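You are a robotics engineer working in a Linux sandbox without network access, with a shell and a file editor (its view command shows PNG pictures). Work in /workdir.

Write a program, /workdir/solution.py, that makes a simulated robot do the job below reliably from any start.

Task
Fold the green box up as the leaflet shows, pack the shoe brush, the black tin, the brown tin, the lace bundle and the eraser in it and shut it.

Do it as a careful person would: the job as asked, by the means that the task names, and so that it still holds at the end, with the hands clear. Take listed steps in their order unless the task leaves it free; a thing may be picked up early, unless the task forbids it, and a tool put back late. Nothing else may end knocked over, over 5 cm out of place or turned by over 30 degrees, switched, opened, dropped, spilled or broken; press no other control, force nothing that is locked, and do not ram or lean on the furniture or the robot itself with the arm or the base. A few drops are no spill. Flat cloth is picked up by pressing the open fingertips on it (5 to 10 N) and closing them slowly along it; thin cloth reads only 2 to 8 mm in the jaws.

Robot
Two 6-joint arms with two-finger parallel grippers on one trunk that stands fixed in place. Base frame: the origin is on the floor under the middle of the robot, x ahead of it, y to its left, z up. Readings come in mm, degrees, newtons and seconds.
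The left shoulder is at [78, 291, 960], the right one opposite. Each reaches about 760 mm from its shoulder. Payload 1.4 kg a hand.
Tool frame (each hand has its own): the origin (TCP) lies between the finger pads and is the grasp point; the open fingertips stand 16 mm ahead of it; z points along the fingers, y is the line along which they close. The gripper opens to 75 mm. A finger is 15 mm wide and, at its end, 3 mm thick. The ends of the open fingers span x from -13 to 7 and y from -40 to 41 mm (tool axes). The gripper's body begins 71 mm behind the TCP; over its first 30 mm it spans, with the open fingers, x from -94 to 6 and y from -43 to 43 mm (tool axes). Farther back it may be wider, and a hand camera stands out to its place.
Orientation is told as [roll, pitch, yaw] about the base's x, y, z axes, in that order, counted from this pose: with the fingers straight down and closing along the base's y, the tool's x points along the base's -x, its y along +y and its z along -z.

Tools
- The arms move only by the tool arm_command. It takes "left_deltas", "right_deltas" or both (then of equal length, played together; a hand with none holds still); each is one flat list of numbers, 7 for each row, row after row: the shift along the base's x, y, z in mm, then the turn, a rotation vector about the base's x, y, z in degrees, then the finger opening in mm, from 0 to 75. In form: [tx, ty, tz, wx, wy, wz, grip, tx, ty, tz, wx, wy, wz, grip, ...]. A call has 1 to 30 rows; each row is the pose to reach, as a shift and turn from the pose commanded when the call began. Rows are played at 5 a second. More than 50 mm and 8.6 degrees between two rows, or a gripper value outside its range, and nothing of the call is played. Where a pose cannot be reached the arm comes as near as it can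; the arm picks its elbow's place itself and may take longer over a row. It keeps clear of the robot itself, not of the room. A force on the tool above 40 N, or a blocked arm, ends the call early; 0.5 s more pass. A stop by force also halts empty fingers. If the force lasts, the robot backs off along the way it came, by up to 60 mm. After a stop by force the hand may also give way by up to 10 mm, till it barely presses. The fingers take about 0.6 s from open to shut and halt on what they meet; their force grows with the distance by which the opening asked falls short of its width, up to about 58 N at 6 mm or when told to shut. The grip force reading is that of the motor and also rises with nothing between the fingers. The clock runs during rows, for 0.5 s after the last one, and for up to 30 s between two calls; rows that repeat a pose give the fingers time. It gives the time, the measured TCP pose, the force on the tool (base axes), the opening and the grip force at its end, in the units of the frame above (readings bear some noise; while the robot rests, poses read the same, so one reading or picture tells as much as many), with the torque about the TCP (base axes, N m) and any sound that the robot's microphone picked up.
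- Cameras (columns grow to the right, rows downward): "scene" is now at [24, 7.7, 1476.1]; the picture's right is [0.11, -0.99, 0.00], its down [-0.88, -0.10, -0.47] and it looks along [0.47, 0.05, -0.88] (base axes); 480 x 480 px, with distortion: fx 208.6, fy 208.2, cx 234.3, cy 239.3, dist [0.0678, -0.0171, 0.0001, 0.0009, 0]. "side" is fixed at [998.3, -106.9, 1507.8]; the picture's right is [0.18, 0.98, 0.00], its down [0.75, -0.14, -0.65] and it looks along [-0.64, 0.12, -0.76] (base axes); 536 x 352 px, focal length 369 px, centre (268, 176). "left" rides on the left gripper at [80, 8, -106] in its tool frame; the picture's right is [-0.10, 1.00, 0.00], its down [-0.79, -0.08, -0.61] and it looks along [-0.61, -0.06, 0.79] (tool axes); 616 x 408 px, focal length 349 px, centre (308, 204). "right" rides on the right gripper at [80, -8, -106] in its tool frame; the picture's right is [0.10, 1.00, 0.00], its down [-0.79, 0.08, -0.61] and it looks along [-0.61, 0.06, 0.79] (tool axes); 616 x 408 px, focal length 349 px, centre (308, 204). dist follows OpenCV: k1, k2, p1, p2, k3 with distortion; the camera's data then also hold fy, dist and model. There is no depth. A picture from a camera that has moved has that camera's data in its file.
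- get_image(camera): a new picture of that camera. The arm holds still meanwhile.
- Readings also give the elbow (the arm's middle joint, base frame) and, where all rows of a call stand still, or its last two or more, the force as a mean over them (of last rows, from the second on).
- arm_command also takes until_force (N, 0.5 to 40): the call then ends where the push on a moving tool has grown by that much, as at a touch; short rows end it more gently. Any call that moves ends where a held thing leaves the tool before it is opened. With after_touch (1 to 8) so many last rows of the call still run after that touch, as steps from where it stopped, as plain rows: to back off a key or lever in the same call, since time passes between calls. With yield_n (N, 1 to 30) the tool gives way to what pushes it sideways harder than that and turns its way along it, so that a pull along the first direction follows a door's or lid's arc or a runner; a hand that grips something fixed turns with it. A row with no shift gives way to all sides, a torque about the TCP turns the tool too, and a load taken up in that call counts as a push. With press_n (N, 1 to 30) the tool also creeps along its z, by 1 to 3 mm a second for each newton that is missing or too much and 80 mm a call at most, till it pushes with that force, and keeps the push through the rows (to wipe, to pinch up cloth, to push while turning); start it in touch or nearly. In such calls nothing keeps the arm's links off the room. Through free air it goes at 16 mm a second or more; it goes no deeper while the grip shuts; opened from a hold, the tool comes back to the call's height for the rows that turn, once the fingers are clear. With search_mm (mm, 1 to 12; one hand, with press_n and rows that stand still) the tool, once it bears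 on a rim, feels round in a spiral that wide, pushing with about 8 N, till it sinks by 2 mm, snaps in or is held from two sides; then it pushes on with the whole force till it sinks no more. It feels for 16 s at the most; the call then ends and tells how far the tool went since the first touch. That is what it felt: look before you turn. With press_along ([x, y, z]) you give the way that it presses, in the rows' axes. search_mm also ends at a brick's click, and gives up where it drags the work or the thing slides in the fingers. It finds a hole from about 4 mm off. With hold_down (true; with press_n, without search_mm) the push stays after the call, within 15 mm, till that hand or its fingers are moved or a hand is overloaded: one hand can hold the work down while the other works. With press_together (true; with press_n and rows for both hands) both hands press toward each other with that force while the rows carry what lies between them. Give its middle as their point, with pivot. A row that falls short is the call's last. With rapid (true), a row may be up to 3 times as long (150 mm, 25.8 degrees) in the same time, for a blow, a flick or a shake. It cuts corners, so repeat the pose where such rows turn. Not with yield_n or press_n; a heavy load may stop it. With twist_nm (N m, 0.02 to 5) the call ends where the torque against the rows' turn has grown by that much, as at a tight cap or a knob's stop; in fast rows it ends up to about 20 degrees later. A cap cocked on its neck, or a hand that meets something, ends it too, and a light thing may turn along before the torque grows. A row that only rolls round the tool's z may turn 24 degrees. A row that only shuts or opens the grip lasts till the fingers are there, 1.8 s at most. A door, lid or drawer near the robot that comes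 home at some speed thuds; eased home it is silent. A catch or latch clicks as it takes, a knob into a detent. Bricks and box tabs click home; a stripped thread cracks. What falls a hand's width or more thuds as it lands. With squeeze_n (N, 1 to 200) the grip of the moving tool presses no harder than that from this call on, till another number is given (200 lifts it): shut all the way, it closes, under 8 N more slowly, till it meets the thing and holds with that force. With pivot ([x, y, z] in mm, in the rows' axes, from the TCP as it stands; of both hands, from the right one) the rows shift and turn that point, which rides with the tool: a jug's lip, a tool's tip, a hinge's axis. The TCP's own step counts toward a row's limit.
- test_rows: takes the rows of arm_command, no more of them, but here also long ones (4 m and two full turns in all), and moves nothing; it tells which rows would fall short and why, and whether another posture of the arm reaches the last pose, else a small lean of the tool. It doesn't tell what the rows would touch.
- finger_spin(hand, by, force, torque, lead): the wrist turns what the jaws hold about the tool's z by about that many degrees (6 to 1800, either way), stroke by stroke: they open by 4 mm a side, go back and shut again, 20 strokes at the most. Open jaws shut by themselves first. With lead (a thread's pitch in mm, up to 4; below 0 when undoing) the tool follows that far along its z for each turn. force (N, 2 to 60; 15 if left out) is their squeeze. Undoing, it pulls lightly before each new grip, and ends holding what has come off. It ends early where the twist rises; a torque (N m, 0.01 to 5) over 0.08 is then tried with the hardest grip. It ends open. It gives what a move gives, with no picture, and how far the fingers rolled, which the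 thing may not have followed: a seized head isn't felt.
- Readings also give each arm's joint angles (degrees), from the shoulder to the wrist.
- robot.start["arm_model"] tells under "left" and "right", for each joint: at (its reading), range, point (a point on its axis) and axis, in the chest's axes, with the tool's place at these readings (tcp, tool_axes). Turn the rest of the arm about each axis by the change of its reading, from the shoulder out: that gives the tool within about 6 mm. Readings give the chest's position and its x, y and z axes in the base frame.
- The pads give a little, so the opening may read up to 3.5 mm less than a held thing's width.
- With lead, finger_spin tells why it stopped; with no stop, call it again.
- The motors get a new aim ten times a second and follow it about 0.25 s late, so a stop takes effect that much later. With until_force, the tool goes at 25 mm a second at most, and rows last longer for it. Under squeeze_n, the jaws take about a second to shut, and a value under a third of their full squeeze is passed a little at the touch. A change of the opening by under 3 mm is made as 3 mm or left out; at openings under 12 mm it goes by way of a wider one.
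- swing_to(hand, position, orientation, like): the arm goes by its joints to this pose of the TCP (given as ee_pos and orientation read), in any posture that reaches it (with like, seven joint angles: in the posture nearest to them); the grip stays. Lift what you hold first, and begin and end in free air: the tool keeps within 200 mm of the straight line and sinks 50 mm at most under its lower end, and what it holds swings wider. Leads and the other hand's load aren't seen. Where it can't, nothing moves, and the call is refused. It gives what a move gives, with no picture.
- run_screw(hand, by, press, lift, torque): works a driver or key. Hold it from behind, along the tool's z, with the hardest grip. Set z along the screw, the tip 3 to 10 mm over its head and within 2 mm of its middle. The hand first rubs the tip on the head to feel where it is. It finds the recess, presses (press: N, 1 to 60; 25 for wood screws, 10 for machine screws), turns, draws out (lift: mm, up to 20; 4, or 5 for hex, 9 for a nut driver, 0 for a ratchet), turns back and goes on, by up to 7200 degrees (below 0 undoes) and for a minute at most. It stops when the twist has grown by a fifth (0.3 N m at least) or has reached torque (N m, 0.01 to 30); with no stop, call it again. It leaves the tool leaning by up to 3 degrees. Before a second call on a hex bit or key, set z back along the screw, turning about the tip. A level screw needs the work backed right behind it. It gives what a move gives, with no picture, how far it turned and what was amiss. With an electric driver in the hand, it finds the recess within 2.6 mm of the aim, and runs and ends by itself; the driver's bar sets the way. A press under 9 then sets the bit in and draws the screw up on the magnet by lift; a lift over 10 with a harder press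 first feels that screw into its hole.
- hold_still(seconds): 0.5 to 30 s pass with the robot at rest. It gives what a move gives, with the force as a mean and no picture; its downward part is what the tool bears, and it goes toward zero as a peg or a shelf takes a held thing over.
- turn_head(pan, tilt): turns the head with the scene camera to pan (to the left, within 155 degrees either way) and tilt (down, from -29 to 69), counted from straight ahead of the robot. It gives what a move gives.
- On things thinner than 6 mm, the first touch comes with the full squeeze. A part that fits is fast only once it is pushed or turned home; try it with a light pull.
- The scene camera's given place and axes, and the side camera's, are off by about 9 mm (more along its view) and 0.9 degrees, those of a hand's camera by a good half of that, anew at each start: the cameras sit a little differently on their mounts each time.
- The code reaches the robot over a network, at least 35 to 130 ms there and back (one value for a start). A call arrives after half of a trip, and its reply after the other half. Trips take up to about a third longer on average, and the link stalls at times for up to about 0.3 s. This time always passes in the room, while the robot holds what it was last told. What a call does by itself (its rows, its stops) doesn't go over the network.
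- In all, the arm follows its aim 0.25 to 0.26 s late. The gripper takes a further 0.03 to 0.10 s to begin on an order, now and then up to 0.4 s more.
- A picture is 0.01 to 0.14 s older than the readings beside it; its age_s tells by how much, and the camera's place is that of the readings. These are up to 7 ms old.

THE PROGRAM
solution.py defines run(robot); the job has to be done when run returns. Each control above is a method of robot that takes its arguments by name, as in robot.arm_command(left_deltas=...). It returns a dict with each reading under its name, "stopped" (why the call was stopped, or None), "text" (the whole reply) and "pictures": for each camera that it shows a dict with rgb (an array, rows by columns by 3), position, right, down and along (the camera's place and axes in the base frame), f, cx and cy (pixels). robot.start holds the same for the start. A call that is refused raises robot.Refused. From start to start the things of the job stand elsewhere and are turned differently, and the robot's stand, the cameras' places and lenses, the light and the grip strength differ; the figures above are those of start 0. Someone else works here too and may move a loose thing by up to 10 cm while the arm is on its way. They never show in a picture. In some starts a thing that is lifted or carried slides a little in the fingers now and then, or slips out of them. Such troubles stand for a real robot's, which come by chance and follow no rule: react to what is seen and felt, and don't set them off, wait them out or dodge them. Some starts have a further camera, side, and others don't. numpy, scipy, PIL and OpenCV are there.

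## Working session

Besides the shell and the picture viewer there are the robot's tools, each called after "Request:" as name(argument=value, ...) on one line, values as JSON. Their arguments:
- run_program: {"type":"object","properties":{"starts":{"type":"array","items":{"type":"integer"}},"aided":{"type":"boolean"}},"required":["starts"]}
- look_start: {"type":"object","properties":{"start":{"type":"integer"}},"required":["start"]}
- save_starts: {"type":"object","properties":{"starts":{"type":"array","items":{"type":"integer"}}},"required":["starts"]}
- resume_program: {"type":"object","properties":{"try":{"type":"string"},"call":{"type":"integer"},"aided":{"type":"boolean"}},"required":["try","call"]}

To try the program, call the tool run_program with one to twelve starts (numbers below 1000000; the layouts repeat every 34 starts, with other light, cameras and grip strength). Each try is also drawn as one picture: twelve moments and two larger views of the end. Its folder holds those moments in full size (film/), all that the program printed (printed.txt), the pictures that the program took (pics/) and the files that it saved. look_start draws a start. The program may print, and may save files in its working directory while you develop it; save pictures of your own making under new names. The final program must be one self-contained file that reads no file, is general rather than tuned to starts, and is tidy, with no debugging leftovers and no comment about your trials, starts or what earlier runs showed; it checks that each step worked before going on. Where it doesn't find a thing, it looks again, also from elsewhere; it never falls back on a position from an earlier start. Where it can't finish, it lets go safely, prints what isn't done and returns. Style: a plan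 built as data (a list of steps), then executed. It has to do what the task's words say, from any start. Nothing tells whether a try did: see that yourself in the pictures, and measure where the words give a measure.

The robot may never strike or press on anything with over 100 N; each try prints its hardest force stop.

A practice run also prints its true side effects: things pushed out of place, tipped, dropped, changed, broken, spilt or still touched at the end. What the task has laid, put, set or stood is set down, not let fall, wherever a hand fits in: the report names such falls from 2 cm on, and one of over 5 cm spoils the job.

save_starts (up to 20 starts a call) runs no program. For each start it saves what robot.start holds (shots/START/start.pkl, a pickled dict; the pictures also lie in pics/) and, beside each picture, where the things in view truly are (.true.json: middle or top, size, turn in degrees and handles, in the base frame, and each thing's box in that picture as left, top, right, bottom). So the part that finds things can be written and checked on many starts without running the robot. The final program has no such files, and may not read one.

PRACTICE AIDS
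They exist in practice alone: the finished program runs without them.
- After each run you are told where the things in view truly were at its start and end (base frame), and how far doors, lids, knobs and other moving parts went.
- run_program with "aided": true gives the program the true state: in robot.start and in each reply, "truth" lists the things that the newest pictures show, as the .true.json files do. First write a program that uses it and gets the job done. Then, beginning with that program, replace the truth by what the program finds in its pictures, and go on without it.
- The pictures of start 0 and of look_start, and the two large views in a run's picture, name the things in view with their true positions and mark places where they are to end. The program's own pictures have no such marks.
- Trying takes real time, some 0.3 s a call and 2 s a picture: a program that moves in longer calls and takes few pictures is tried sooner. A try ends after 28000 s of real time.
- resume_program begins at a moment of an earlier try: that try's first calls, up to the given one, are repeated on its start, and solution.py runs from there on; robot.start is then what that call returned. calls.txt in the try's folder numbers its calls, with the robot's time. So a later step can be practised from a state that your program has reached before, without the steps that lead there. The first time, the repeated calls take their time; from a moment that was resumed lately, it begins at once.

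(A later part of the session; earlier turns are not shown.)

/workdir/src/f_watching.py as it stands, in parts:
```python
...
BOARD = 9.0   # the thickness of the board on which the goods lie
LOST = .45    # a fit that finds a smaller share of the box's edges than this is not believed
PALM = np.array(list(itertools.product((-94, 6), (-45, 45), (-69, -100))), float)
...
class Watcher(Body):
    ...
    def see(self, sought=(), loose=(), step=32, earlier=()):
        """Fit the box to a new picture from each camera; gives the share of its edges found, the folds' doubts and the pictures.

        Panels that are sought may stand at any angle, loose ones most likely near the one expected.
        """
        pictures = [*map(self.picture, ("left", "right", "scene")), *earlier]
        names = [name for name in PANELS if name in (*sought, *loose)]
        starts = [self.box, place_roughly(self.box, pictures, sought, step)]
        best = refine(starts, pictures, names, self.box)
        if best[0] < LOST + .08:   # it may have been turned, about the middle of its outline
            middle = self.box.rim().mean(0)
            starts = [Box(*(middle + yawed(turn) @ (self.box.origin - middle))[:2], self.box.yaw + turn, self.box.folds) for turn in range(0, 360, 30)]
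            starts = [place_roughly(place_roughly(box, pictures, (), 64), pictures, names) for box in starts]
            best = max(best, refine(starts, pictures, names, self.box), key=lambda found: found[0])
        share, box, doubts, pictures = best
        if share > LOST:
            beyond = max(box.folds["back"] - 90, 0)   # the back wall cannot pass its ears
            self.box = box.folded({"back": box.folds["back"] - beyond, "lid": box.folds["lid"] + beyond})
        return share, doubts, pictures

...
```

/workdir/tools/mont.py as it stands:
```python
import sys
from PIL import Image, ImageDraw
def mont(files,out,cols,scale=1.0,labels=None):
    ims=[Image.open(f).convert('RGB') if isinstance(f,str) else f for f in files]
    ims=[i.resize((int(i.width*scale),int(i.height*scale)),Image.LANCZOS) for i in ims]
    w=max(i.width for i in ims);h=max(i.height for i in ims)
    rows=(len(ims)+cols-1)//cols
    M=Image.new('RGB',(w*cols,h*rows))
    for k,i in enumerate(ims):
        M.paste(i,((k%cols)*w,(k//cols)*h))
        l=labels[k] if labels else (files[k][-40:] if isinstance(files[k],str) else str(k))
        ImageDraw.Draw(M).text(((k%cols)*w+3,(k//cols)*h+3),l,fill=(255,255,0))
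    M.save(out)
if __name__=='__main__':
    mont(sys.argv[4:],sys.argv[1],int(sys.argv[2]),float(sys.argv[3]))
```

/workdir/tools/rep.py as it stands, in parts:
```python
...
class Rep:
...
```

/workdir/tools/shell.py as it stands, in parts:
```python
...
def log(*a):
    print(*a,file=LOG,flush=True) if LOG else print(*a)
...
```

```bash
cd /workdir; cat src/h_strokes.py
```

```text
# ---------------------------------------------------------------- the strokes


def settled(angle):
    """The angle to which a crease springs back after it was held at this one."""
    return np.interp(angle, [0, 13, 15.5, 20, 42, 64, 95, 146, 180], [0, .5, 1.4, 4.5, 18.5, 33, 55, 86.7, 107])


def morph(a, b, step):
    """The shapes on the way from one box to another."""
    most = max(abs(b.folds[name] - a.folds[name]) for name in PANELS)
    return [a.folded({name: a.folds[name] + (b.folds[name] - a.folds[name]) * t for name in PANELS})
            for t in spread(0, 1, step / most)]


def bent(box, name, angle, load, squeeze):
    """The box with a panel pushed to an angle at the far edge; the creases on the way to that edge give a little."""
    give = min(angle - box.folds[name], 20) * load
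    give *= .5 + .0045 * squeeze * min(give, 15)
    more = {"front": {"top": 1, "inner": .9}}.get(name, {})
    return box.folded({name: angle, **{other: box.folds[other] + share * give for other, share in more.items()}})


@stroke
def spanning(box, name, v, flip, lean):
    """One finger stands on the base while the other one squeezes the edge of a flat side; the hand tilts and bends it up."""
    out, axis, top = PANELS[name][1], box.crease(name)[1], 28
    outward, stand = box.R @ out, box.place(89 * out + (0, v, CARD))
    level = attitude(-Z, flip * axis) @ rot(-lean * Y)
    side = np.sign(dot(level[:, 1], outward))
    move = Move(family(name) + ["base"], abs(lean) / 3)

    def add(part, angle, press, pull=0, moment=0., grip=None, height=0):
        now = box.folded({name: angle})
        chord = now.on(name, 154.4 * out + (0, v, -CARD / 2)) - stand
        R = rot(atan2(chord[2], dot(chord, outward)) * axis) @ level
        tip = np.array([6.5 * np.sign(lean), -side * (grip or norm(chord)) / 2, 16])
        move.add(part, now, stand + height * Z, R, grip or 50, -press * Z - pull * outward, tip, moment * axis)

    flat, rest = np.clip(box.folds[name], 0, 3), settled(top)
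    for part, press, height in (("near", 0, 30), ("press", 0, 5), ("press", 3, 0), ("press", 22, 0)):
        add(part, flat, press, 0, -.016 * press, 75, height)
    add("squeeze", flat, 22, 2, -.3)
    for angle in spread(flat + 2, top, 2):
        add("lift", angle, 22, 5, min(.026 * (angle - flat), .26))
    for angle in spread(top, rest, 6)[1:]:
        add("ease", angle, 14, 0, .2 * (angle - rest) / (top - rest))
    add("open", rest, 2, grip=75)
    add("away", rest, 0, grip=75, height=45)
    return move


def span_moves(box, name):
    return [spanning(box, name, v, flip, lean) for v in (-70, -35, 0, 35, 70) for flip in (1, -1) for lean in (0, 12, -12, 24)]


@stroke
def lifting(box, name, leaf, spot, flip, skew, lean, stages):
    """A finger's pad pushes the edge of a flat panel and lifts it by friction.

    Each stage bends the crease farther, lets it spring back and so leaves the finger more room under the edge.
    """
    out, spot, grip = PANELS[leaf][1], np.array([*spot, -CARD / 2]), 50
    outward = box.R @ out
    R = attitude(-Z * cos(8) - outward * sin(8), flip * cross(Z, outward) * cos(skew) - outward * sin(skew))
    R = R @ rot(-lean * Y)
    side = np.sign(dot(R[:, 1], outward))
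    pad = (RIM + grip / 2 * Y) * [1, side, 1]
    end = np.array([6.5 * np.sign(lean or skew), side * grip / 2, 16])
    move = Move(family(name) + ["base"], .3 * skew + .3 * abs(lean))
    move.add("near", box, box.on(leaf, spot) + 9 * outward + 35 * Z, R, grip, tip=end)
    stages = [(top, squeeze) for top, squeeze in stages[:-1] if settled(top) + 2 > box.folds[name]] + [stages[-1]]
    for stage, (top, squeeze) in enumerate(stages):
        edge = box.on(leaf, spot)
        low = edge[2] - TABLE < (12 if stage else 22)
        depth, down = max(edge[2] - TABLE, 0) if low else 12, -3 * Z * low
        for part, shift, force in (("sink", 9 * outward + 6 * Z, 0 * Z), ("sink", 8 * outward + 2 * Z, 0 * Z),
                                   ("sink", 7 * outward, down / 3), ("sink", 7 * outward, down), ("meet", 7 * outward, down),
                                   ("meet", 0 * Z, down - squeeze * outward), ("meet", 0 * Z, down / 3 - squeeze * outward)):
            move.add(f"{part} {stage}", box, edge - depth * Z + shift, R, grip, force, end)

        def push(part, angle, load):
            now = bent(box, name, angle, load, squeeze)
            axes, p = now.frames[leaf][0], now.on(leaf, spot)
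            tip = end - depth * Z
            if axes[2, 2] < 0:
                p, tip = meeting(now, leaf, now.on(leaf, spot - depth * out), R, pad, axes[:, 2])
            force = folding_force(now, name, p, load * resistance(box, name, angle))
            origin, axis = now.crease(name)
            force -= squeeze * np.interp(angle, [25, 65], [1, 0]) * unit(p - origin - dot(p - origin, axis) * axis)
            move.add(part, now, p, R, grip, force, tip)

        for angle in spread(box.folds[name], top, top / 12 + 1.5):
            push(f"lift {stage}", angle, 1)
        rest = settled(top)
        for angle in spread(top, rest + 3.5 - 23 * (top > 100), top / 8 + 2)[1:]:
            push(f"ease {stage}", angle, max((angle - rest) / (top - rest), 0) * .8)
        box = box.folded({name: rest})
        p, R, grip, _ = move.ways[-1]
        move.add(f"ease {stage}", move.boxes[-1], p, R, grip, tip=0 * Z)
        move.add(f"ease {stage}", box, p + 10 * outward, R, grip, tip=0 * Z)
    box = box.folded({ear: -14 for ear in family(name) if "ear" in ear})
    move.add("away", box, p + 15 * outward + 40 * Z, R, grip, tip=0 * Z)
    return move


STANCES = [(0, 0), (12, 0), (24, 0), (0, 20), (15, 20), (0, -18)]   # the skew and the lean of a lifting finger


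def side_moves(box, name):
    return [lifting(box, name, name, (PANELS[name][1][0] * 154.4, v), flip, *stance, [(153, 6)])
            for v in (-70, -35, 0, 35, 70) for flip in (1, -1) for stance in STANCES]


def front_moves(box, squeeze):
    return [lifting(box, "front", "inner", (u, -203.3), flip, *stance, [(13.5, squeeze), (42, 4), (88, 3)])
            for u in (-85, -25, 25, 85) for flip in (1, -1) for stance in STANCES if stance[0] < 20]


@stroke
def pinching(box, name, spot, heading, flip, top, steady, brushes=()):
    """The fingers pinch a panel at a spot, pointing along a heading in its plane, and turn it about its crease.

    Meanwhile the other creases stand as in `steady`, and the fingers may brush some other panels.
    """
    heading, spot = np.array([cos(heading), sin(heading), 0]), np.array([*spot, 0])
    relative = attitude(heading, flip * cross(Z, heading))
    move = Move([name, *brushes], max(146 - top, 0) / 5)

    def add(part, now, grip, load=0., back=0):
        p, moment = now.on(name, spot - back * heading), load * resistance(box, name, now.folds[name])
        move.add(part, now, p, now.frames[name][0] @ relative, grip, tip=8 * Z, moment=moment * now.crease(name)[1])

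    add("near", box, 30, back=45)
    add("meet", box, 30)
    add("shut", box, 0)
    folded, rest = box.folded({**steady, name: top}), box.folded({name: settled(top)})
    for now in morph(box, folded, 8):
        add("fold", now, 0, 1)
    for now in morph(folded, rest, 10)[1:]:
        add("ease", now, 0, .8 * (now.folds[name] - settled(top)) / (top - settled(top)))
    add("open", move.boxes[-1], 20)
    add("away", move.boxes[-1], 20, back=45)
    return move


@stroke
def sweeping(box, name, lean, toward, roll, top):
    """Shut fingers push an upright ear round."""
    side, out = PANELS[name][:2]
    R, spot = box.R @ leaning(lean, toward, roll), np.array([PANELS[side][1][0] * 128, out[1] * 128, -CARD / 2])
    move, start, rest = Move([name], lean / 20, .65), box.folds[name], settled(top)

    def push(part, angle, load=0., off=0, back=0):
        now = box.folded({name: angle})
        normal = now.frames[name][0][:, 2]
        p, tip = meeting(now, name, now.on(name, spot), R, fingers(0), normal)
        force = folding_force(now, name, p, load * resistance(box, name, angle))
        move.add(part, now, p - off * normal - back * R[:, 2], R, 0, force, tip)

    push("near", start, 0, 14, 50)
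    push("fold", start, 0, 14)
    for angle in spread(start, top, 8):
        push("fold", angle, 1)
    for angle in spread(top, rest, 12)[1:]:
        push("ease", angle, .8 * (angle - rest) / (top - rest))
    push("open", rest, 0, 6)
    push("away", rest, 0, 6, 50)
    return move


def ear_moves(box, name):
    """Where the wrist cannot roll all the way, an ear is pushed instead of pinched, or folded in two strokes."""
    side, out = PANELS[name][:2]
    s, e = PANELS[side][1][0], out[1]
    return [pinching(box, name, (s * 143, e * 132), atan2(e * sin(slant), -s * cos(slant)), flip, top, {side: 87})
            for slant in (0, -15, 15) for flip in (1, -1) for top in (146, 120, 95) if top > box.folds[name] / .595 + 20 or top == 146
            ] + [sweeping(box, name, lean, toward, roll, 146) for lean in (0, 22)
                 for toward in range(0, 360, 60 if lean else 360) for roll in range(0, 360, 60)]


@stroke
def rolling(box, u, flip, slant, helpers):
    """The back and then the tip of one finger roll the front wall's flap over the ears; both fingers pinch it home.

    A flap that is curled already gives no hold to raise the wall by: the hand tilts, and its other finger does that.
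    """
    inward, along = box.R @ Y, box.R @ X
    upright = attitude(-Z * cos(slant) + along * sin(slant), flip * along)
    side, spot = np.sign(dot(upright[:, 1], inward)), np.array([u, -190, -CARD / 2])
    move = Move(family("front") + ["base", "left front ear", "right front ear"], abs(slant) / 10)
    wall, curl, move.helpers = box.folds["front"], box.folds["top"] + box.folds["inner"], helpers
    shapes, curled = np.array([(wall, curl), (90, curl + 18), (90, 60), (90, 90), (90, 120), (90, 150), (90, 178)]), curl > 66
    tilt = curled * np.interp(curl, [100, 140], [20, 8])
    if curled:
        shapes[1:4] = (max(wall, 68), 176 - max(wall, 68)), (90, 86), (90, 100)
    shapes[1:, 1] = np.maximum(shapes[1:, 1], min(curl + 10, 178))

    def push(part, stage, load=1, off=0, up=0):
        front, bend = (np.interp(stage, range(len(shapes)), column) for column in shapes.T)
        top = min(bend * np.interp(stage, [1, 2], [.5, .75]), 90)
        now, R = box.folded(dict(front=front, top=top, inner=bend - top)), rot(along * np.interp(stage, [2, 4], [tilt, 0])) @ upright
        normal, spot_now = now.frames["inner"][0][:, 2], now.on("inner", spot)
        grip = 58 if stage < 4 else dot(spot_now - box.origin, inward) + np.interp(stage, [4, 4.5], [99, 93])
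        force = load * normal * np.interp(stage, [0, 1, 1.3, 2, 6], [0, 2.7, 5, 7, 7.5])
        force[:2] *= np.interp(stage, [4, 4.5], [1, 0])
        if curled and stage < 4:
            span, facing = spot_now - now.on("front", (u, -143, -CARD / 2)), now.frames["front"][0][:, 2]
            grip = max(side * dot(span, R[:, 1]), side * dot(span, facing) / dot(R[:, 1], facing) * (front > 90 - tilt))
            grip = min(grip + np.interp(stage, [0, 1, 2.5, 4], [24, 6, 2, 6]), 75)
            force = .7 * force + load * inward * np.interp(stage, [1, 2, 4], [0, 4, 0])
        p, tip = meeting(now, "inner", spot_now, R, (RIM + grip / 2 * Y) * [1, side, 1], normal)
        move.add(part, now, p - off * (normal if curled else inward) + up * Z, R, grip, force, tip)

    now = box.folded(dict(front=90, top=90, inner=88))
    if wall > 80 and curl > 130:
        move.add("near", now, box.place((u, -85, 80)), upright, 40)
        move.add("roll", now, box.place((u, -85, 25)), upright, 40)
    else:
        push("near", 0, 0, 12, 40)
        push("push", 0, 0, 12)
        for stage in spread(0, 4, .25):
            push("push", stage)
        for stage in spread(4, 6, .25)[1:]:
            push("roll", stage)
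    for part, grip, height, force in (("pinch", 0, 17, 0), ("sink", 24, 17, 2), ("open", 25, 17, 0), ("away", 25, 80, 0)):
        move.add(part, now, box.place((u, -88, height)), upright, grip, -force * Z)
    return move


def roll_moves(box):
    helpers = ridge_moves(box.folded(dict(front=90, top=90, inner=88)))
    return [rolling(box, u, flip, slant, helpers) for u in (-65, -35, 35, 65) for flip in (1, -1) for slant in (-20, 0, 20) if -flip * u < 50]


@stroke
def ridging(box, u, lean, flip, twist):
    """Shut fingers press the ridge of the rolled front wall down, so that its tabs drop into their slots."""
    R = box.R @ attitude(-Z * cos(lean) + X * sin(lean), flip * Y * cos(twist) + X * sin(twist))
    move = Move(family("front") + ["left front ear", "right front ear"], abs(twist) / 5 + abs(lean) / 10)
    for part, height, force in (("near", 28, 0), ("press", 4, 0), ("press", 0, 4), ("press", 0, 24), ("harder", 0, 29),
                                ("away", 0, 0), ("away", 30, 0)):
        move.add(part, box, box.place((u, -87, 56 + height)), R, 0, -force * Z, lowest(R, fingers(0)))
    return move


def ridge_moves(box):
    return [ridging(box, u, lean, flip, twist) for u in (-80, -50, 50, 80) for lean in (-10, 0, 12, 25) * np.sign([-u])
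            for flip in (1, -1) for twist in (-30, 0, 30)]


@stroke
def carrying(box, course, wall, along, slant, flip):
    """The fingers pinch a wall from above and lead the box along a course of places and folds."""
    boxes = [Box(*(where + (box.where - course[0][0]) * share), {**box.folds, **folds})
             for (where, folds), share in zip(course, np.linspace(1, 0, len(course)))]
    out, distance = PANELS[wall][1:3]
    heading = -out * cos(slant) + cross(Z, out) * sin(slant)
    spot = out * (distance + 21) + cross(Z, out) * along + 3.5 * Z * (wall == "front")
    relative = attitude(heading, flip * cross(Z, heading))
    touches = family(wall) + ["base", "left front ear", "right front ear"] if wall == "front" else [wall]
    move = Move(touches, 8 * (wall == "front"))

    def add(part, now, grip, back=0):
        tipped = np.clip(now.folds["base"] / 20, 0, 1) * (now.folds["base"] + 1 > now.folds["back"])
        moment = tipped * resistance(boxes[0], "back", now.folds["back"])
        p = now.on(wall, spot - back * heading) + 2 * Z * (part == "carry")
        move.add(part, now, p, now.frames[wall][0] @ relative, grip, -2.5 * moment * Z, TIP, -moment * now.R[:, 0])

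    add("near", boxes[0], 30, 55)
    add("meet", boxes[0], 30)
    add("shut", boxes[0], 0)
    for box in boxes:
        add("carry", box, 0)
    top = np.argmax([box.folds["base"] for box in boxes])
    move.parts["there"], move.parts["back"] = move.parts["carry"][:top + 1], move.parts["carry"][top:]
    add("open", boxes[-1], 30)
    add("away", boxes[-1], 30, 55)
    return move


def carry_moves(box, course, slants=(-30, -15, 0, 15, 30), spots=(-40, 0, 40)):
    return [carrying(box, course, wall, along, slant, flip) for wall in ("left", "right", "front") if box.folds[wall] > 70
            for along in spots for slant in slants for flip in (1, -1)]


def tipping(box, top=80):
    """The folds with which the tray is tipped onto its back wall (progress 0 to 1) and set down again (1 to 2)."""
    rest = settled(.87 * top) - 3
    up = [((a / top) ** 1.3, {"base": a, "back": max(a, box.folds["back"])}) for a in spread(0, top, 10)]
    down = [(1 + max(1 - a / rest, 0), {"base": a, "back": max(a, rest)})
            for a in np.r_[spread(top, rest, 15)[1:], spread(rest, 0, 8)[1:]]]
    progress, folds = zip(*up, *down)
    return np.array(progress), folds


@stroke
def swinging(box, leaf, spot, flip, slant, lean, end):
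    """The pad of an open finger pushes the lid up and over by its far edge, and lets it spring back."""
    R = box.R @ rot(lean * X) @ attitude(-Z * cos(slant) + X * sin(slant), flip * X)
    side, spot, backward = np.sign(dot(R[:, 1], box.R[:, 1])), np.array([*spot, -CARD / 2]), box.R[:, 1]
    move = Move(family("back") + ["base"], abs(slant) / 10 + (60 - end) / 4)

    def push(part, back, lid, load=0., shift=0):
        now = box.folded(dict(back=back, lid=lid))
        p, tip = now.on(leaf, spot), np.array([0, side * 37.5, -4])
        if back + lid > 90 + lean:
            p, tip = now.on(leaf, spot - 20 * Y), tip + 20 * Z
        move.add(part, now, p + shift, R, 75, folding_force(now, "lid", p, load * .3), tip)

    back, lid = box.folds["back"], box.folds["lid"]
    push("near", back, lid, shift=12 * backward - 45 * R[:, 2])
    push("push", back, lid, shift=12 * backward)
    for t in np.linspace(0, 1, 9):
        push("push", back + (90 - back) * t, lid + 13 * t, .8 * t ** .5)
    for angle in spread(lid + 13, end, 8)[1:]:
        push("push", 90, angle, 1)
    for t in np.linspace(0, 1, 9)[1:]:
        push("ease", 90 - 45 * t, end + (settled(end) - 3 - end) * t, .8 * (1 - t))
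    push("away", 45, settled(end) - 3, shift=20 * backward)
    push("away", 45, settled(end) - 3, shift=20 * backward + 45 * Z)
    return move


def swing_moves(box):
    return [swinging(box, "tuck", (u, 362), flip, slant, lean, end) for u in (-60, 0, 60) for flip in (1, -1)
            for slant in (-20, 0, 20) for lean in (-20, 0) for end in (60, 40)]


def wing_moves(box, name):
    """Near the end of the fold only slanted fingers have room between the wing and the lid."""
    s = PANELS[name][1][0]
    return [pinching(box, name, (s * 136, 289), -90 - s * slant, flip, top, {**steady, "tuck": -25 * (top > 140)}, ["tuck", "lid"])
            for top, flip, slants in ((162, -s, (8, 20, 35, 60)), (162, s, (24, 40, 60)), (100, -s, (0, 30, 50)), (100, s, (0, 20)))
            for slant in slants for steady in ({}, {"back": 65}, {"back": 85}) if top > min(box.folds[name] / .595 + 20, 150)]


def tuck_moves(box):
    return [pinching(box, "tuck", (side * u, 345), side * slant - 90, flip, top, steady) for flip in (1, -1) for side in (1, -1)
            for u, slant in ((-40, 40), (0, 40), (0, 15), (40, 20)) for top in (146, 130, 116) for steady in ({}, {"back": 24})]


@stroke
def shutting(box, u, flip, slant, lean):
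    """One finger pushes the lid over and down; the other one bends the tuck in, so that it goes behind the front wall.

    The fingertips keep their places on the lid and on the tuck meanwhile: the hand rolls as the fingers close.
    """
    move = Move(family("back") + ["base"], abs(slant) / 10)
    back, lid, tuck = (box.folds[name] for name in ("back", "lid", "tuck"))
    depth, reach = 37, 25   # how far from the tuck's crease the fingertips touch the lid and the tuck

    def push(part, back, lid, tilt, grip, force=None, bend=tuck, off=0, up=0):
        now = box.folded(dict(back=back, lid=lid, tuck=bend))
        R = box.R @ rot(tilt * X) @ attitude(-Z * cos(slant) + X * sin(slant), flip * X)
        side, inset = np.sign(dot(R[:, 1], box.R[:, 1])), depth * (back + lid < 90 + tilt)
        p = now.on("lid", (u, 317.5 - depth + inset, -CARD / 2))
        force = folding_force(now, "lid", p, .25) if force is None else -force * Z
        move.add(part, now, p + off * side * R[:, 1] - up * R[:, 2], R, grip, force, np.array([0, side * grip / 2, 16 - inset]))

    def hook(part, lid, bend, force=None):
        along, across = depth + reach * cos(bend), reach * sin(bend)
        push(part, 90, lid, min(atan2(across, along) - 90 + lid, 30), np.hypot(along, across) + 1, force, bend)

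    if lid > 70:   # the tuck is in already
        push("near", back, lid, -12, 54, 0, up=50)
        push("over", back, lid, -12, 54, 0, up=8)
        move.held = len(move.ways)
    else:
        tilt = np.clip(back + lid - 90, lean, 8)
        push("near", back, lid, tilt, 75, 0, off=14, up=85)
        push("meet", back, lid, tilt, 75, 0, off=14)
        path = [(back + (90 - back) * t, lid + min(18, 56 - lid) * t) for t in np.linspace(0, 1, 9)]
        for now in path + [(90, angle) for angle in spread(path[-1][1], 61, 6)[1:]]:
            push("over", *now, np.interp(sum(now), [back + lid, 151], [tilt, -3]), 75)
        move.held = len(move.ways)
        for t in np.linspace(0, 1, 8):
            hook("hook", 62 + 6 * t, 62 + 66 * t)
        for angle, force in ((72, 2), (77, 3), (82, 4)):
            hook("enter", angle, 128, force)
        for angle, tilt, grip in ((82, 22, 39), (83, 12, 54), (86, 0, 54), (90, -12, 54)):
            push("down", 90, angle, tilt, grip, 5, 90)
    push("press", 90, 90, -12, 54, 14, 86)
    push("away", 90, 90, -12, 54, 0, 86)
    push("away", 90, 90, -12, 54, 0, 86, up=50)
    return move


def shut_moves(box):
    return [shutting(box, u, flip, slant, lean) for u in (-50, 0, 50) for flip in (1, -1) for slant in (0, -15, 15) for lean in (-20, -5)]
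```

```bash
cd /workdir; for n in 0 5 7 12 17 24 2 8 10 14 20 29; do echo -n "$n: "; grep -o 'see 0\.[0-6][0-9]' runs/082_start$n/log.txt | cut -c5- | tr '\n' ' '; echo; done; cat src/i_packing.py
```

```text
0: 0.66 0.00 0.00 0.00 
5: 0.48 0.54 
7: 0.42 0.37 0.38 0.37 0.28 0.40 0.61 0.49 0.69 
12: 
17: 0.61 0.68 0.66 
24: 0.38 0.46 0.45 0.39 0.47 0.18 0.22 
2: 
8: 
10: 
14: 
20: 0.23 0.29 0.32 0.22 0.35 0.30 0.33 0.25 0.28 0.29 0.29 0.25 0.22 0.21 0.19 0.31 
29: 
# ---------------------------------------------------------------- packing

DOWN = attitude(-Z, -X)
GRIP = np.array([-2, 0, 8.])   # the point of the tool that lies in the middle of a held thing
SQUEEZE = 20
# Where the goods go in the tray (u, v, yaw); they leave room for the fingers, the lid's wings and its tuck.
ARRANGEMENTS = [dict(zip(GOODS, np.array(slots) * [side, 1, 1])) for side in (1, -1) for slots in (
    [(-23, -36, 0), (-54, 33, 0), (11, 33, 0), (66, 38, 90), (64, -36, 90)],
    [(-23, -36, 0), (-54, 33, 0), (11, 33, 0), (66, -22, 90), (65, 52, 90)])]
Grips = collections.namedtuple("Grips", "score width offset lean tilt R middle height")


@functools.cache
def stances(name, spare):
    """The ways to hold one of the goods that lies at the origin, with the fingers opened by so much more than it is wide.

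    Also gives the openings, and points along the fingers' edges. A far thing is taken higher up, so that the hand can
    lean more before its camera meets the table.
    """
    length, width, height, _ = GOODS[name]
    turns = range(0, 360, 10 if length == width else 90 if length < 60 else 180)
    offsets = np.array([0, -.25, .25, -.5, .5]) * (length - 40) if length > 60 else (0, -7)
    tilts = (0,) if length == width else (0, -7, 7, -14, 14)
    leans = [(lean, 0) for lean in range(-14, 50, 7)] + [(53, 0), (56, 0), (56, 5), (58, 5)]
    turn, offset, tilt, lean, up = np.array([(*a, *b) for a in itertools.product(turns, offsets, tilts) for b in leans], float).T
    R = yawed(turn) @ rot(tilt[:, None] * X) @ rot(-lean[:, None] * Y) @ DOWN
    held = np.where(turn % 180, length, width)
    opening = np.minimum(held + spare, 75)
    points = (fingers(0)[::4] + np.sign(fingers(9)[::4] * Y) * opening[:, None, None] / 2 - GRIP) @ R.swapaxes(1, 2)
    over, middle = 2.5 + up - points[..., 2].min(1), (offset + lean / 11 * (length == width))[:, None] * yawed(turn)[..., 0]
    score = np.minimum(3 * (height - 6 - up - (opening + held) / 2 * sin(abs(tilt))), 30)
    return Grips(score, held, offset, lean, tilt, R, middle, over), opening, points + (middle + over[:, None] * Z)[:, None]


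def above(p, R):
    """The place to which a thing is lifted, a little way back along the fingers."""
    return p + 75 * Z - 12 * R[..., 2]


def apart(name, a, b):
    """How far one of the goods has come from one place and yaw to another."""
    return cdist(outline(name, *a), outline(name, *b)).min(1).max()


def around(box, goods, name):
    """The walls of the tray and the other goods, as obstacles."""
    return box.blocks(["base"]) + [as_block(other, *where) for other, where in goods.items() if other != name]


class Packer(Folder):
    """Puts the goods into the tray."""

    arrangement = ARRANGEMENTS[0]

    def grips(self, hand, name, place, yaw, spare, blocks):
        """The ways in which a hand can hold one of the goods that lies at a place."""
        (score, held, offset, lean, tilt, R, middle, over), opening, points = stances(name, spare)
        R, middle = yawed(yaw) @ R, place + middle @ yawed(yaw).T
        p = middle + over[:, None] * Z - R @ GRIP
        a = hand.solve(np.array([p, above(p, R), p + 15 * Z - 55 * R[..., 2]]), R)
        score = np.minimum(score, 3 * hand.room(a).min(0))
        good = score > 0
        balls = hand.balls(a[:, good], opening[good])
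        near = [block for block in blocks if distances(place, [block]) < 120] + [COLUMN]
        score[good] = np.min([score[good], gaps(balls, self.room).min((0, 2)) - 5, tucked(balls).min(0) - 15,
                              gaps(balls, blocks)[..., FINGERS:].min((0, 2)),
                              2 * gaps(balls, [self.board, TABLETOP])[..., FINGERS:].min((0, 2)) + 4,
                              4 * distances(place + points[good] @ yawed(yaw).T, near).min(-1) - 4], 0)
        score *= 1 - abs(tilt) / 90 - abs(offset) / 2.5 / GOODS[name][0] - abs(lean - 10) / 300
        return Grips(*(part[score > 0] for part in (score, held, offset, lean, tilt, R, middle, over)))

    def transfer(self, name, slot, box, goods):
        """The best way to bring one of the goods to a slot: score, hand, width held, and the waypoints here and there."""
        best, blocks = (0, None), around(box, goods, name)
        for hand in self.hands:
            here = self.grips(hand, name, *goods[name], 18, blocks)
            if here.score.max(initial=0) <= best[0]:
                continue
            there = self.grips(hand, name, box.place((*slot[:2], CARD)), box.yaw + slot[2], 9, blocks)
            width, offset, lean, tilt = (abs(a[:, None] - b) for a, b in zip(here[1:5], there[1:5]))
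            level = 30 - 99 * (width + offset) - (lean * GOODS[name][0] / 240) ** 2 - (tilt / 2.5) ** 2
            scores = np.minimum(np.minimum(here.score[:, None], there.score), level)
            scores += (scores > 0) * (here.score[:, None] + there.score + level) / 20
            scores *= .75 ** self.tried[name, hand.name]
            if scores.max(initial=0) > best[0]:
                i, j = np.unravel_index(scores.argmax(), scores.shape)
                best = scores[i, j], (hand, here.width[i], *((grips.middle[k] + here.height[i] * Z, grips.R[k])
                                                             for grips, k in ((here, i), (there, j))))
        return best

    def rate_arrangement(self, slots, names, box):
        """How much room the hands have while they pack these goods in this way, as far as they get."""
        goods, total = self.lying(box), 0
        for name in names:
            score = self.transfer(name, slots[name], box, goods)[0]
            if score <= 0:
                break
            goods[name] = box.place((*slots[name][:2], CARD)), box.yaw + slots[name][2]
            total += np.sqrt(18 * min(score, 18))
        return total / len(names)

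    def packed(self, name, leeway=0):
        """Whether one of the goods lies in the tray, clear of where the wings and the tuck come down."""
        if name not in self.goods or not self.goods[name][0]:
            return False
        u, v, _ = outline(name, *self.goods[name][1:]).T
        return max(abs(u).max() - 94, -72 - v.min(), v.max() - 94) < leeway

    def fetch(self, name, slot):
        """Bring a hand over one of the goods and aim it with its own camera; if the thing seems to be gone, look from afar."""
        doubted = None
        for _ in range(4):
            known, goods = self.goods[name], self.lying()
            plan, (place, yaw) = self.transfer(name, slot, self.box, goods)[1], goods[name]
            if not plan:
                raise Trouble(f"the hands find no room to pack the {name}")
            hand, width, (p, R), (q, Q) = plan
            over, other = hand.posture(way(p + 15 * Z - 55 * R[:, 2], R, 75, tip=GRIP)), self.other(hand)
            swept = hand.balls(np.linspace(over[0], hand.posture(way(above(q, Q), Q, 75, tip=GRIP))[0], 8), 75.)
            self.travel({other: self.aside(other, swept, [self.box]), hand: over}, around(self.box, goods, None))
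            picture = self.picture(hand.name)
            seen, now = self.spot(picture, name, place, 30, .25, .3), self.lying()[name]
            self.goods[name], ray = known, unit(place - picture.eye)
            if seen and apart(name, now, goods[name]) < 18:   # a flat view, or one of a long thing's part, tells only the bearing
                shift, ahead = now[0] - place, unit(ray * [1, 1, 0])
                shift -= ahead * dot(shift, ahead) * (1 if GOODS[name][0] > 100 else ramp(ray[2], -.8, -.45))
                self.note_good(name, place + shift, yaw)
                return hand, width, (p + shift, R), (q, Q)
            if doubted and apart(name, doubted, goods[name]) < 12:
                return plan
            doubted = goods[name]
            self.find_goods([name])
        raise Trouble(f"the {name} does not lie still")

    def lower(self, hand, p, R):
        """Set a held thing down with a light push."""
        self.move({hand: [way(q, R, 0, tip=GRIP) for q in (above(p, R), p + 25 * Z)]}, 16, rest=0)
        self.move({hand: [way(p + 2 * Z, R, 0, tip=GRIP), way(p, R, 0, -3 * Z, GRIP)]}, 7, rest=2)

    def release(self, hand, p, R, width):
        self.carrying = False
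        self.grasp(hand, min(width + 9, 75), squeeze_n=200)
        self.move({hand: [way(q, R, hand.grip, tip=GRIP) for q in (p + 3 * Z, above(p, R))]}, 16)

    def put(self, name):
        slot, box = self.arrangement[name], self.box
        hand, width, (p, R), (q, Q) = self.fetch(name, slot)
        p = p + cross(R[:, 1], Z) * (0, 9, -5, 15)[self.tried[name, "missed"] % 4]
        self.tried[name, hand.name] += 1
        opening, goods = min(width + 18, 75), self.lying()
        blocks = [(middle, axes, half + GOODS[name][0] / 5) for middle, axes, half in around(box, goods, name)]
        self.move({hand: [way(p + 25 * Z, R, opening, tip=GRIP), way(p, R, opening, tip=GRIP)]}, 9, rest=2)
        self.grasp(hand, 0, squeeze_n=SQUEEZE)
        self.furnish(but=name)
        if abs(hand.opening - width + 1.5) > 6:
            self.tried[name, "missed"] += 1
            raise Trouble(f"the fingers did not get hold of the {name}")
        self.carrying = True
        try:
            self.move({hand: [way(above(p, R), R, 0, tip=GRIP)]}, 16)
            self.travel({hand: hand.posture(way(above(q, Q), Q, 0, tip=GRIP))}, blocks, parking=False)
            self.glance()
            turn = self.box.R @ box.R.T
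            q, Q = self.box.origin + turn @ (q - box.origin), turn @ Q
            self.lower(hand, q, Q)
        except Trouble:
            if hand.opening > width / 2:
                self.travel({hand: hand.posture(way(above(p, R), R, 0, tip=GRIP))}, blocks, parking=False)
                self.lower(hand, p, R)
                self.release(hand, p, R, width)
            raise
        self.goods[name] = True, np.r_[slot[:2], CARD], slot[2]
        self.release(hand, q, Q, width)
```

```bash
cd /workdir; sed -n '/^15 pack/,$p' runs/082_start14/log.txt | cut -c1-170 | head -70; cat tools/why.py
```

```text
15 pack the shoe brush #594 t=1293 real=2207 cpu=150 rows=3788
   spot shoe  p184 [-6.  6.] -2
  #598 fetch right 34 lean [7, 7]
pack the shoe brush: the fingers did not get hold of the shoe brush
  #607 see 0.91 p188 [467. -81. -19.] e [-5.  1. -0.] rfe=90-8 
   miss shoe  p188
   spot shoe  p189 [ -2. -14.] -1
   miss shoe  p190
   miss shoe  p191
   miss shoe  p192
   miss shoe  p193
   miss shoe  p195
   miss shoe  p196
   miss shoe  p197
   spot shoe  p198 [182. 365.] 33
  shift [-19. -87.   1.]
  go r30 [carrying, left, 0, -15, -1] None
  #636 see 0.84 p202 [467. -81. -19.] e [-5. -2. -0.] rfe=90-8 
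  #647 see 0.91 p205 [ 443. -166.  -18.] e [-3.  0. -0.] rfe=90-8 
   spot shoe  p205 [164. 348.] 44
   miss shoe  p206
   miss shoe  p207
   miss shoe  p208
   miss shoe  p209
   spot shoe  p211 [-57. 108.] 64
   spot shoe  p212 [ -5. 102.] 83
   spot shoe  p213 [-50. 117.] 67
   spot shoe  p214 [  3. 103.] 83
   spot shoe  p215 [-46. 115.] 69
   spot shoe  p216 [-28. 114.] -82
  #676 fetch right 34 lean [16, 14]
pack the shoe brush: the fingers did not get hold of the shoe brush
  #685 see 0.90 p220 [ 443. -166.  -18.] e [-3. -0. -0.] rfe=90-8 
   spot shoe  p220 [-61. 115.] 71
   miss shoe  p221
   spot shoe  p222 [-70. 112.] 69
   spot shoe  p223 [-54. 119.] 83
   spot shoe  p224 [-11. 108.] -80
   spot shoe  p225 [44. 96.] -60
   spot shoe  p226 [15. 94.] 62
   spot shoe  p227 [57. 86.] 85
   spot shoe  p228 [-41. 118.] 88
   spot shoe  p229 [-38. 120.] -85
  #710 fetch right 34 lean [16, 10]
pack the shoe brush: the fingers did not get hold of the shoe brush
  #720 see 0.90 p233 [ 443. -166.  -18.] e [-2.  0.  0.] rfe=90-8 
   spot shoe  p233 [-61. 116.] 70
   miss shoe  p234
   spot shoe  p235 [-84. 108.] 58
   spot shoe  p236 [-35. 107.] 54
   spot shoe  p237 [-23. 119.] -79
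   spot shoe  p238 [-19. 112.] -68
   spot shoe  p239 [-18.  97.] 60
   spot shoe  p240 [  7. 100.] -77
   spot shoe  p241 [-65. 127.] 78
   spot shoe  p242 [-22. 113.] 89
   spot shoe  p243 [-15. 109.] -86
pack the shoe brush: the shoe brush does not lie still
  #749 see 0.91 p247 [ 443. -166.  -18.] e [-2.  0. -0.] rfe=90-8 
   spot shoe  p247 [-53. 117.] 75
   spot shoe  p248 [-46. 114.] 66
   spot shoe  p249 [-41. 117.] 88
   spot shoe  p250 [ 7. 97.] -81
   spot shoe  p251 [-26. 113.] 86
   spot shoe  p252 [13. 94.] 62
   spot shoe  p253 [38. 92.] -77
   spot shoe  p254 [-41. 117.] 89
   spot shoe  p255 [-38. 118.] -86
  #768 fetch right 34 lean [16, 10]
pack the shoe brush: the fingers did not get hold of the shoe brush
from dry import *
from mont import mont
from PIL import Image
def explain(B,moves,place,spots=None,press=0,n=4,hands=None):
    pl=np.array([place],float);rows=[]
    for m in moves:
        for h in hands or B.hands:
            p,R,g,w=m.elsewhere(pl);a=h.solve(p,R)[0];w=w[0]
            if h.room(a).min()<-130 or np.isnan(a).any(): continue
            aim=h.aim(a,h.torques(a,w));bl=h.balls(a,g);ba=h.aimed_balls(aim,g)
            c=dict(room=3*h.room(a).min(),raim=3*h.room(aim).min(),slack=3*h.slack(a,aim).min()+8,baim=gaps(ba,[BEAM]).min()+3,give=(65-5*abs(aim-h.aim(a))[...,3]).min(),table=(bl[...,2]-RADII)[...,HAND:].min()-TABLE-10,beam=gaps(bl,[BEAM]).min()-5,furn=gaps(bl,B.furniture[1:]).min()-5,tuck=tucked(bl).min()-15,fit=m.fit)
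            rows.append((min(c.values())-m.cost,h,m,c,bl,ba,p[0],w,a))
    for sc,h,m,c,bl,ba,p,w,a in sorted(rows,key=lambda r:-r[0])[:n]:
        J=np.minimum(a-h.low,h.high-a).min(0).argmin()+1
        print(h.name[0],[x if not isinstance(x,tuple) else [float(y) for y in x] for x in m.arguments if not isinstance(x,list) and np.ndim(x)<2],round(sc),' '.join(f'{k}={v:.0f}' for k,v in c.items() if v<30),f'J{J}','ball',np.argmin(gaps(bl,B.furniture).min(0)),end=' ')
        if spots is not None and sc>-10:
            k=sum(m.kept<m.held);f=w[:k,:3]*[1,1,0];bx=[Box(*place,b.folds) for b in m.keys[4]][:k]
            room,balls,spot,turn=B.holds(B.other(h),spots,-press*Z-.7*f[norm(f).argmax()],bx[::-2])
            if not len(room): print('no holds');continue
            tw=75-100*abs(np.cross((p[:k]-bx[0].place(spot)[:,None])/1000,f)[...,2]+w[:k,5]).max(1)
            d=[between(balls[:,j],t[:k])-10 for j,t in enumerate((bl,ba,ba))];al=np.min([room,tw,*d],0);i=al.argmax()
            print('holds',len(room),spot[i][:2],'room',round(room[i]),'twist',round(tw[i]),'apart',[round(x[i]) for x in d],end='')
        print()
def topview(B,boxes=(),k=2.,balls=(),side=False):
    im=np.full((int(800/k),int(1200/k),3),255,np.uint8)
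    P=(lambda p:np.c_[(650-p[:,1])/k,(1400-p[:,2])/k].astype(np.int32)) if side else (lambda p:np.c_[(650-p[:,1])/k,(780-p[:,0])/k].astype(np.int32))
    for m,A,h in B.furniture+[COLUMN]:
        c=m+(np.array(list(itertools.product((-1,1),repeat=3)))*h)@A.T;cv2.polylines(im,[cv2.convexHull(P(c))],True,(150,150,150))
    c,ax=B.table;cv2.polylines(im,[P(c+np.c_[TABLE_OUTLINE,np.zeros(6)]@ax.T)],False,(0,0,255))
    for b,col in zip([B.box]+list(boxes),[(0,160,0),(255,0,0),(0,0,0),(200,0,200)]*5):
        for name,p in PANELS.items(): cv2.polylines(im,[P(b.on(name,p[3]))],True,col)
    for bs,col in zip([h.balls(h.target,h.grip) for h in B.hands]+list(balls),[(255,120,0),(0,150,255),(255,0,255),(120,120,0)]*5):
        for b,r in zip(P(bs),RADII): cv2.circle(im,tuple(b.tolist()),int(r/k),col)
    return Image.fromarray(im)
def show(B,**k): mont([topview(B,**k),topview(B,side=True,**k)],'/workdir/v/a.png',2,1,['',''])
def fail(n,i):
    import traceback
    B=load(n,i);st=PLAN[i];B.out=[]
    try:
        for k in range(3):
            if not done(B,st,0): st.action(B,st.thing);B.look(st.goal,st.loose)
    except Trouble as e:
        tb=e.__traceback__;fr=[]
        while tb: fr.append(tb.tb_frame);tb=tb.tb_next
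        print(B.out,e,'<'.join(f'{f.f_code.co_name}:{f.f_lineno}' for f in fr[:0:-1]));return B,[f.f_locals for f in fr[::-1]]
    print(B.out);return B,None
def everywhere(B,ms,spots,press,n=1500,top=25):
    rng=np.random.default_rng(1);P=rng.uniform([100,-300,-180],[620,480,180],(n*12,3));P=P[B.space([B.box],P)>7][:n];out=[]
    sp=3*B.space(ms[0].boxes[::6],P)
    for h in B.hands:
        S=np.minimum(np.max([B.rate(h,m,P)[0] for m in ms],0),sp)
        for i in np.argsort(-S)[:top]:
            if S[i]>3: r=B.choose(ms,P[i],spots,press,[h]);out.append((round(min(r[0],S[i])),round(S[i]),h.name[0],P[i].round().tolist(),r[2] and re.sub(r"np.\w+\((.*?)\)|'",r'\1',r[2].name)[:80]))
    print(len(P),'places')
    for o in sorted(out,key=lambda o:-o[0])[:7]: print(*o)
```

```bash
cd /workdir; sed -i 's/^LOST = .45 /LOST = .5  /; s/if best\[0\] < LOST + .08:/if best[0] < LOST + .12:/' src/f_watching.py; grep -n 'LOST' src/*.py | head -3
grep -n '^#59[5-9]\|^#60[0-4]' runs/082_start14/detail.txt | cut -c1-220; cat > /tmp/t.py <<'E'
from rep import *
R=Rep('082_start14')
ims=[];L=[]
for i in (184,185,186,187,188,189,190,191,198):
    ims.append(Image.open(R.files[i]));t=R.log[i]['T']['shoe brush'];L.append(f"{i} {R.log[i]['camera']}");print(i,R.log[i]['call'],t['centre'],t['yaw'],t.get('tilt'),R.log[i]['goods'].get('shoe brush'))
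mont(ims,'/workdir/v/a.png',3,.8,L)
E
cp /tmp/t.py tools/t.py; ./py tools/t.py
```

```text
src/f_watching.py:4:LOST = .5     # a fit that finds a smaller share of the box's edges than this is not believed
src/f_watching.py:135:        if best[0] < LOST + .12:   # it may have been turned, about the middle of its outline
src/f_watching.py:141:        if share > LOST:
377:#595 r lag [ 3.3 -0.2 -0.7] F [0. 0. 0.] dev [-0.  -0.4  0.7 -0.5 -0.5 -0.1] g75.0/0 |
378:#597 r lag [ 0.  -1.2  0.7] F [0. 0. 0.] dev [ 0.1  0.3  0.7 -0.4 -0.5 -0.1] g75.0/0 |
379:#599 r lag [-2.5  1.2  0.8] F [0. 0. 0.] dev [0.2 0.5 0.3 0.6 0.  0.4] g52.1/0 |
380:#600 r lag [0.8 1.1 1.3] F [0. 0. 0.] dev [ 0.2  0.4  0.4 -0.2  0.1  0. ] g0.0/30 |
381:#601 r lag [ 0.1 -0.3 -0. ] F [0. 0. 0.] dev [ 0.1  0.5  0.4 -0.3 -0.2  0.3] g0.0/30 |
382:#602 r lag [-0.5  1.2 -2.7] F [0. 0. 0.] dev [-0.1 -0.3 -0.1  0.1 -0.2 -0.3] g0.0/30 |
383:#603 l lag [-0.8  1.7  1.8] F [0. 0. 0.] dev [ 0.1 -0.3 -0.3  0.6  0.2  0.1] g75.0/0 |
384:#604 r lag [4.3 1.5 1.2] F [0. 0. 0.] dev [ 0.2  0.2 -0.4  0.4  0.3  0.2] g74.7/0 |
184 598 [464.0, -441.0, 760.0] -104.0 0 (False, array([ 459.9, -441.9,  749. ]), np.float64(75.34921808530656))
185 605 [433.0, -405.0, 766.0] -112.0 75 (False, array([ 456.8, -441.3,  749. ]), np.float64(75.34921808530656))
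186 606 [433.0, -405.0, 766.0] -112.0 75 (False, array([ 456.8, -441.3,  749. ]), np.float64(75.34921808530656))
187 607 [433.0, -405.0, 766.0] -112.0 75 (False, array([ 456.8, -441.3,  749. ]), np.float64(75.34921808530656))
188 609 [433.0, -405.0, 766.0] -112.0 75 (False, array([ 456.8, -441.3,  749. ]), np.float64(75.34921808530656))
189 611 [433.0, -405.0, 766.0] -112.0 75 (False, array([ 456.8, -441.3,  749. ]), np.float64(75.34921808530656))
190 613 [433.0, -405.0, 766.0] -112.0 75 (False, array([ 431.1, -419.1,  749. ]), np.float64(66.9976296627616))
191 615 [433.0, -405.0, 766.0] -112.0 75 (False, array([ 431.1, -419.1,  749. ]), np.float64(66.9976296627616))
198 631 [433.0, -405.0, 766.0] -112.0 75 None
```

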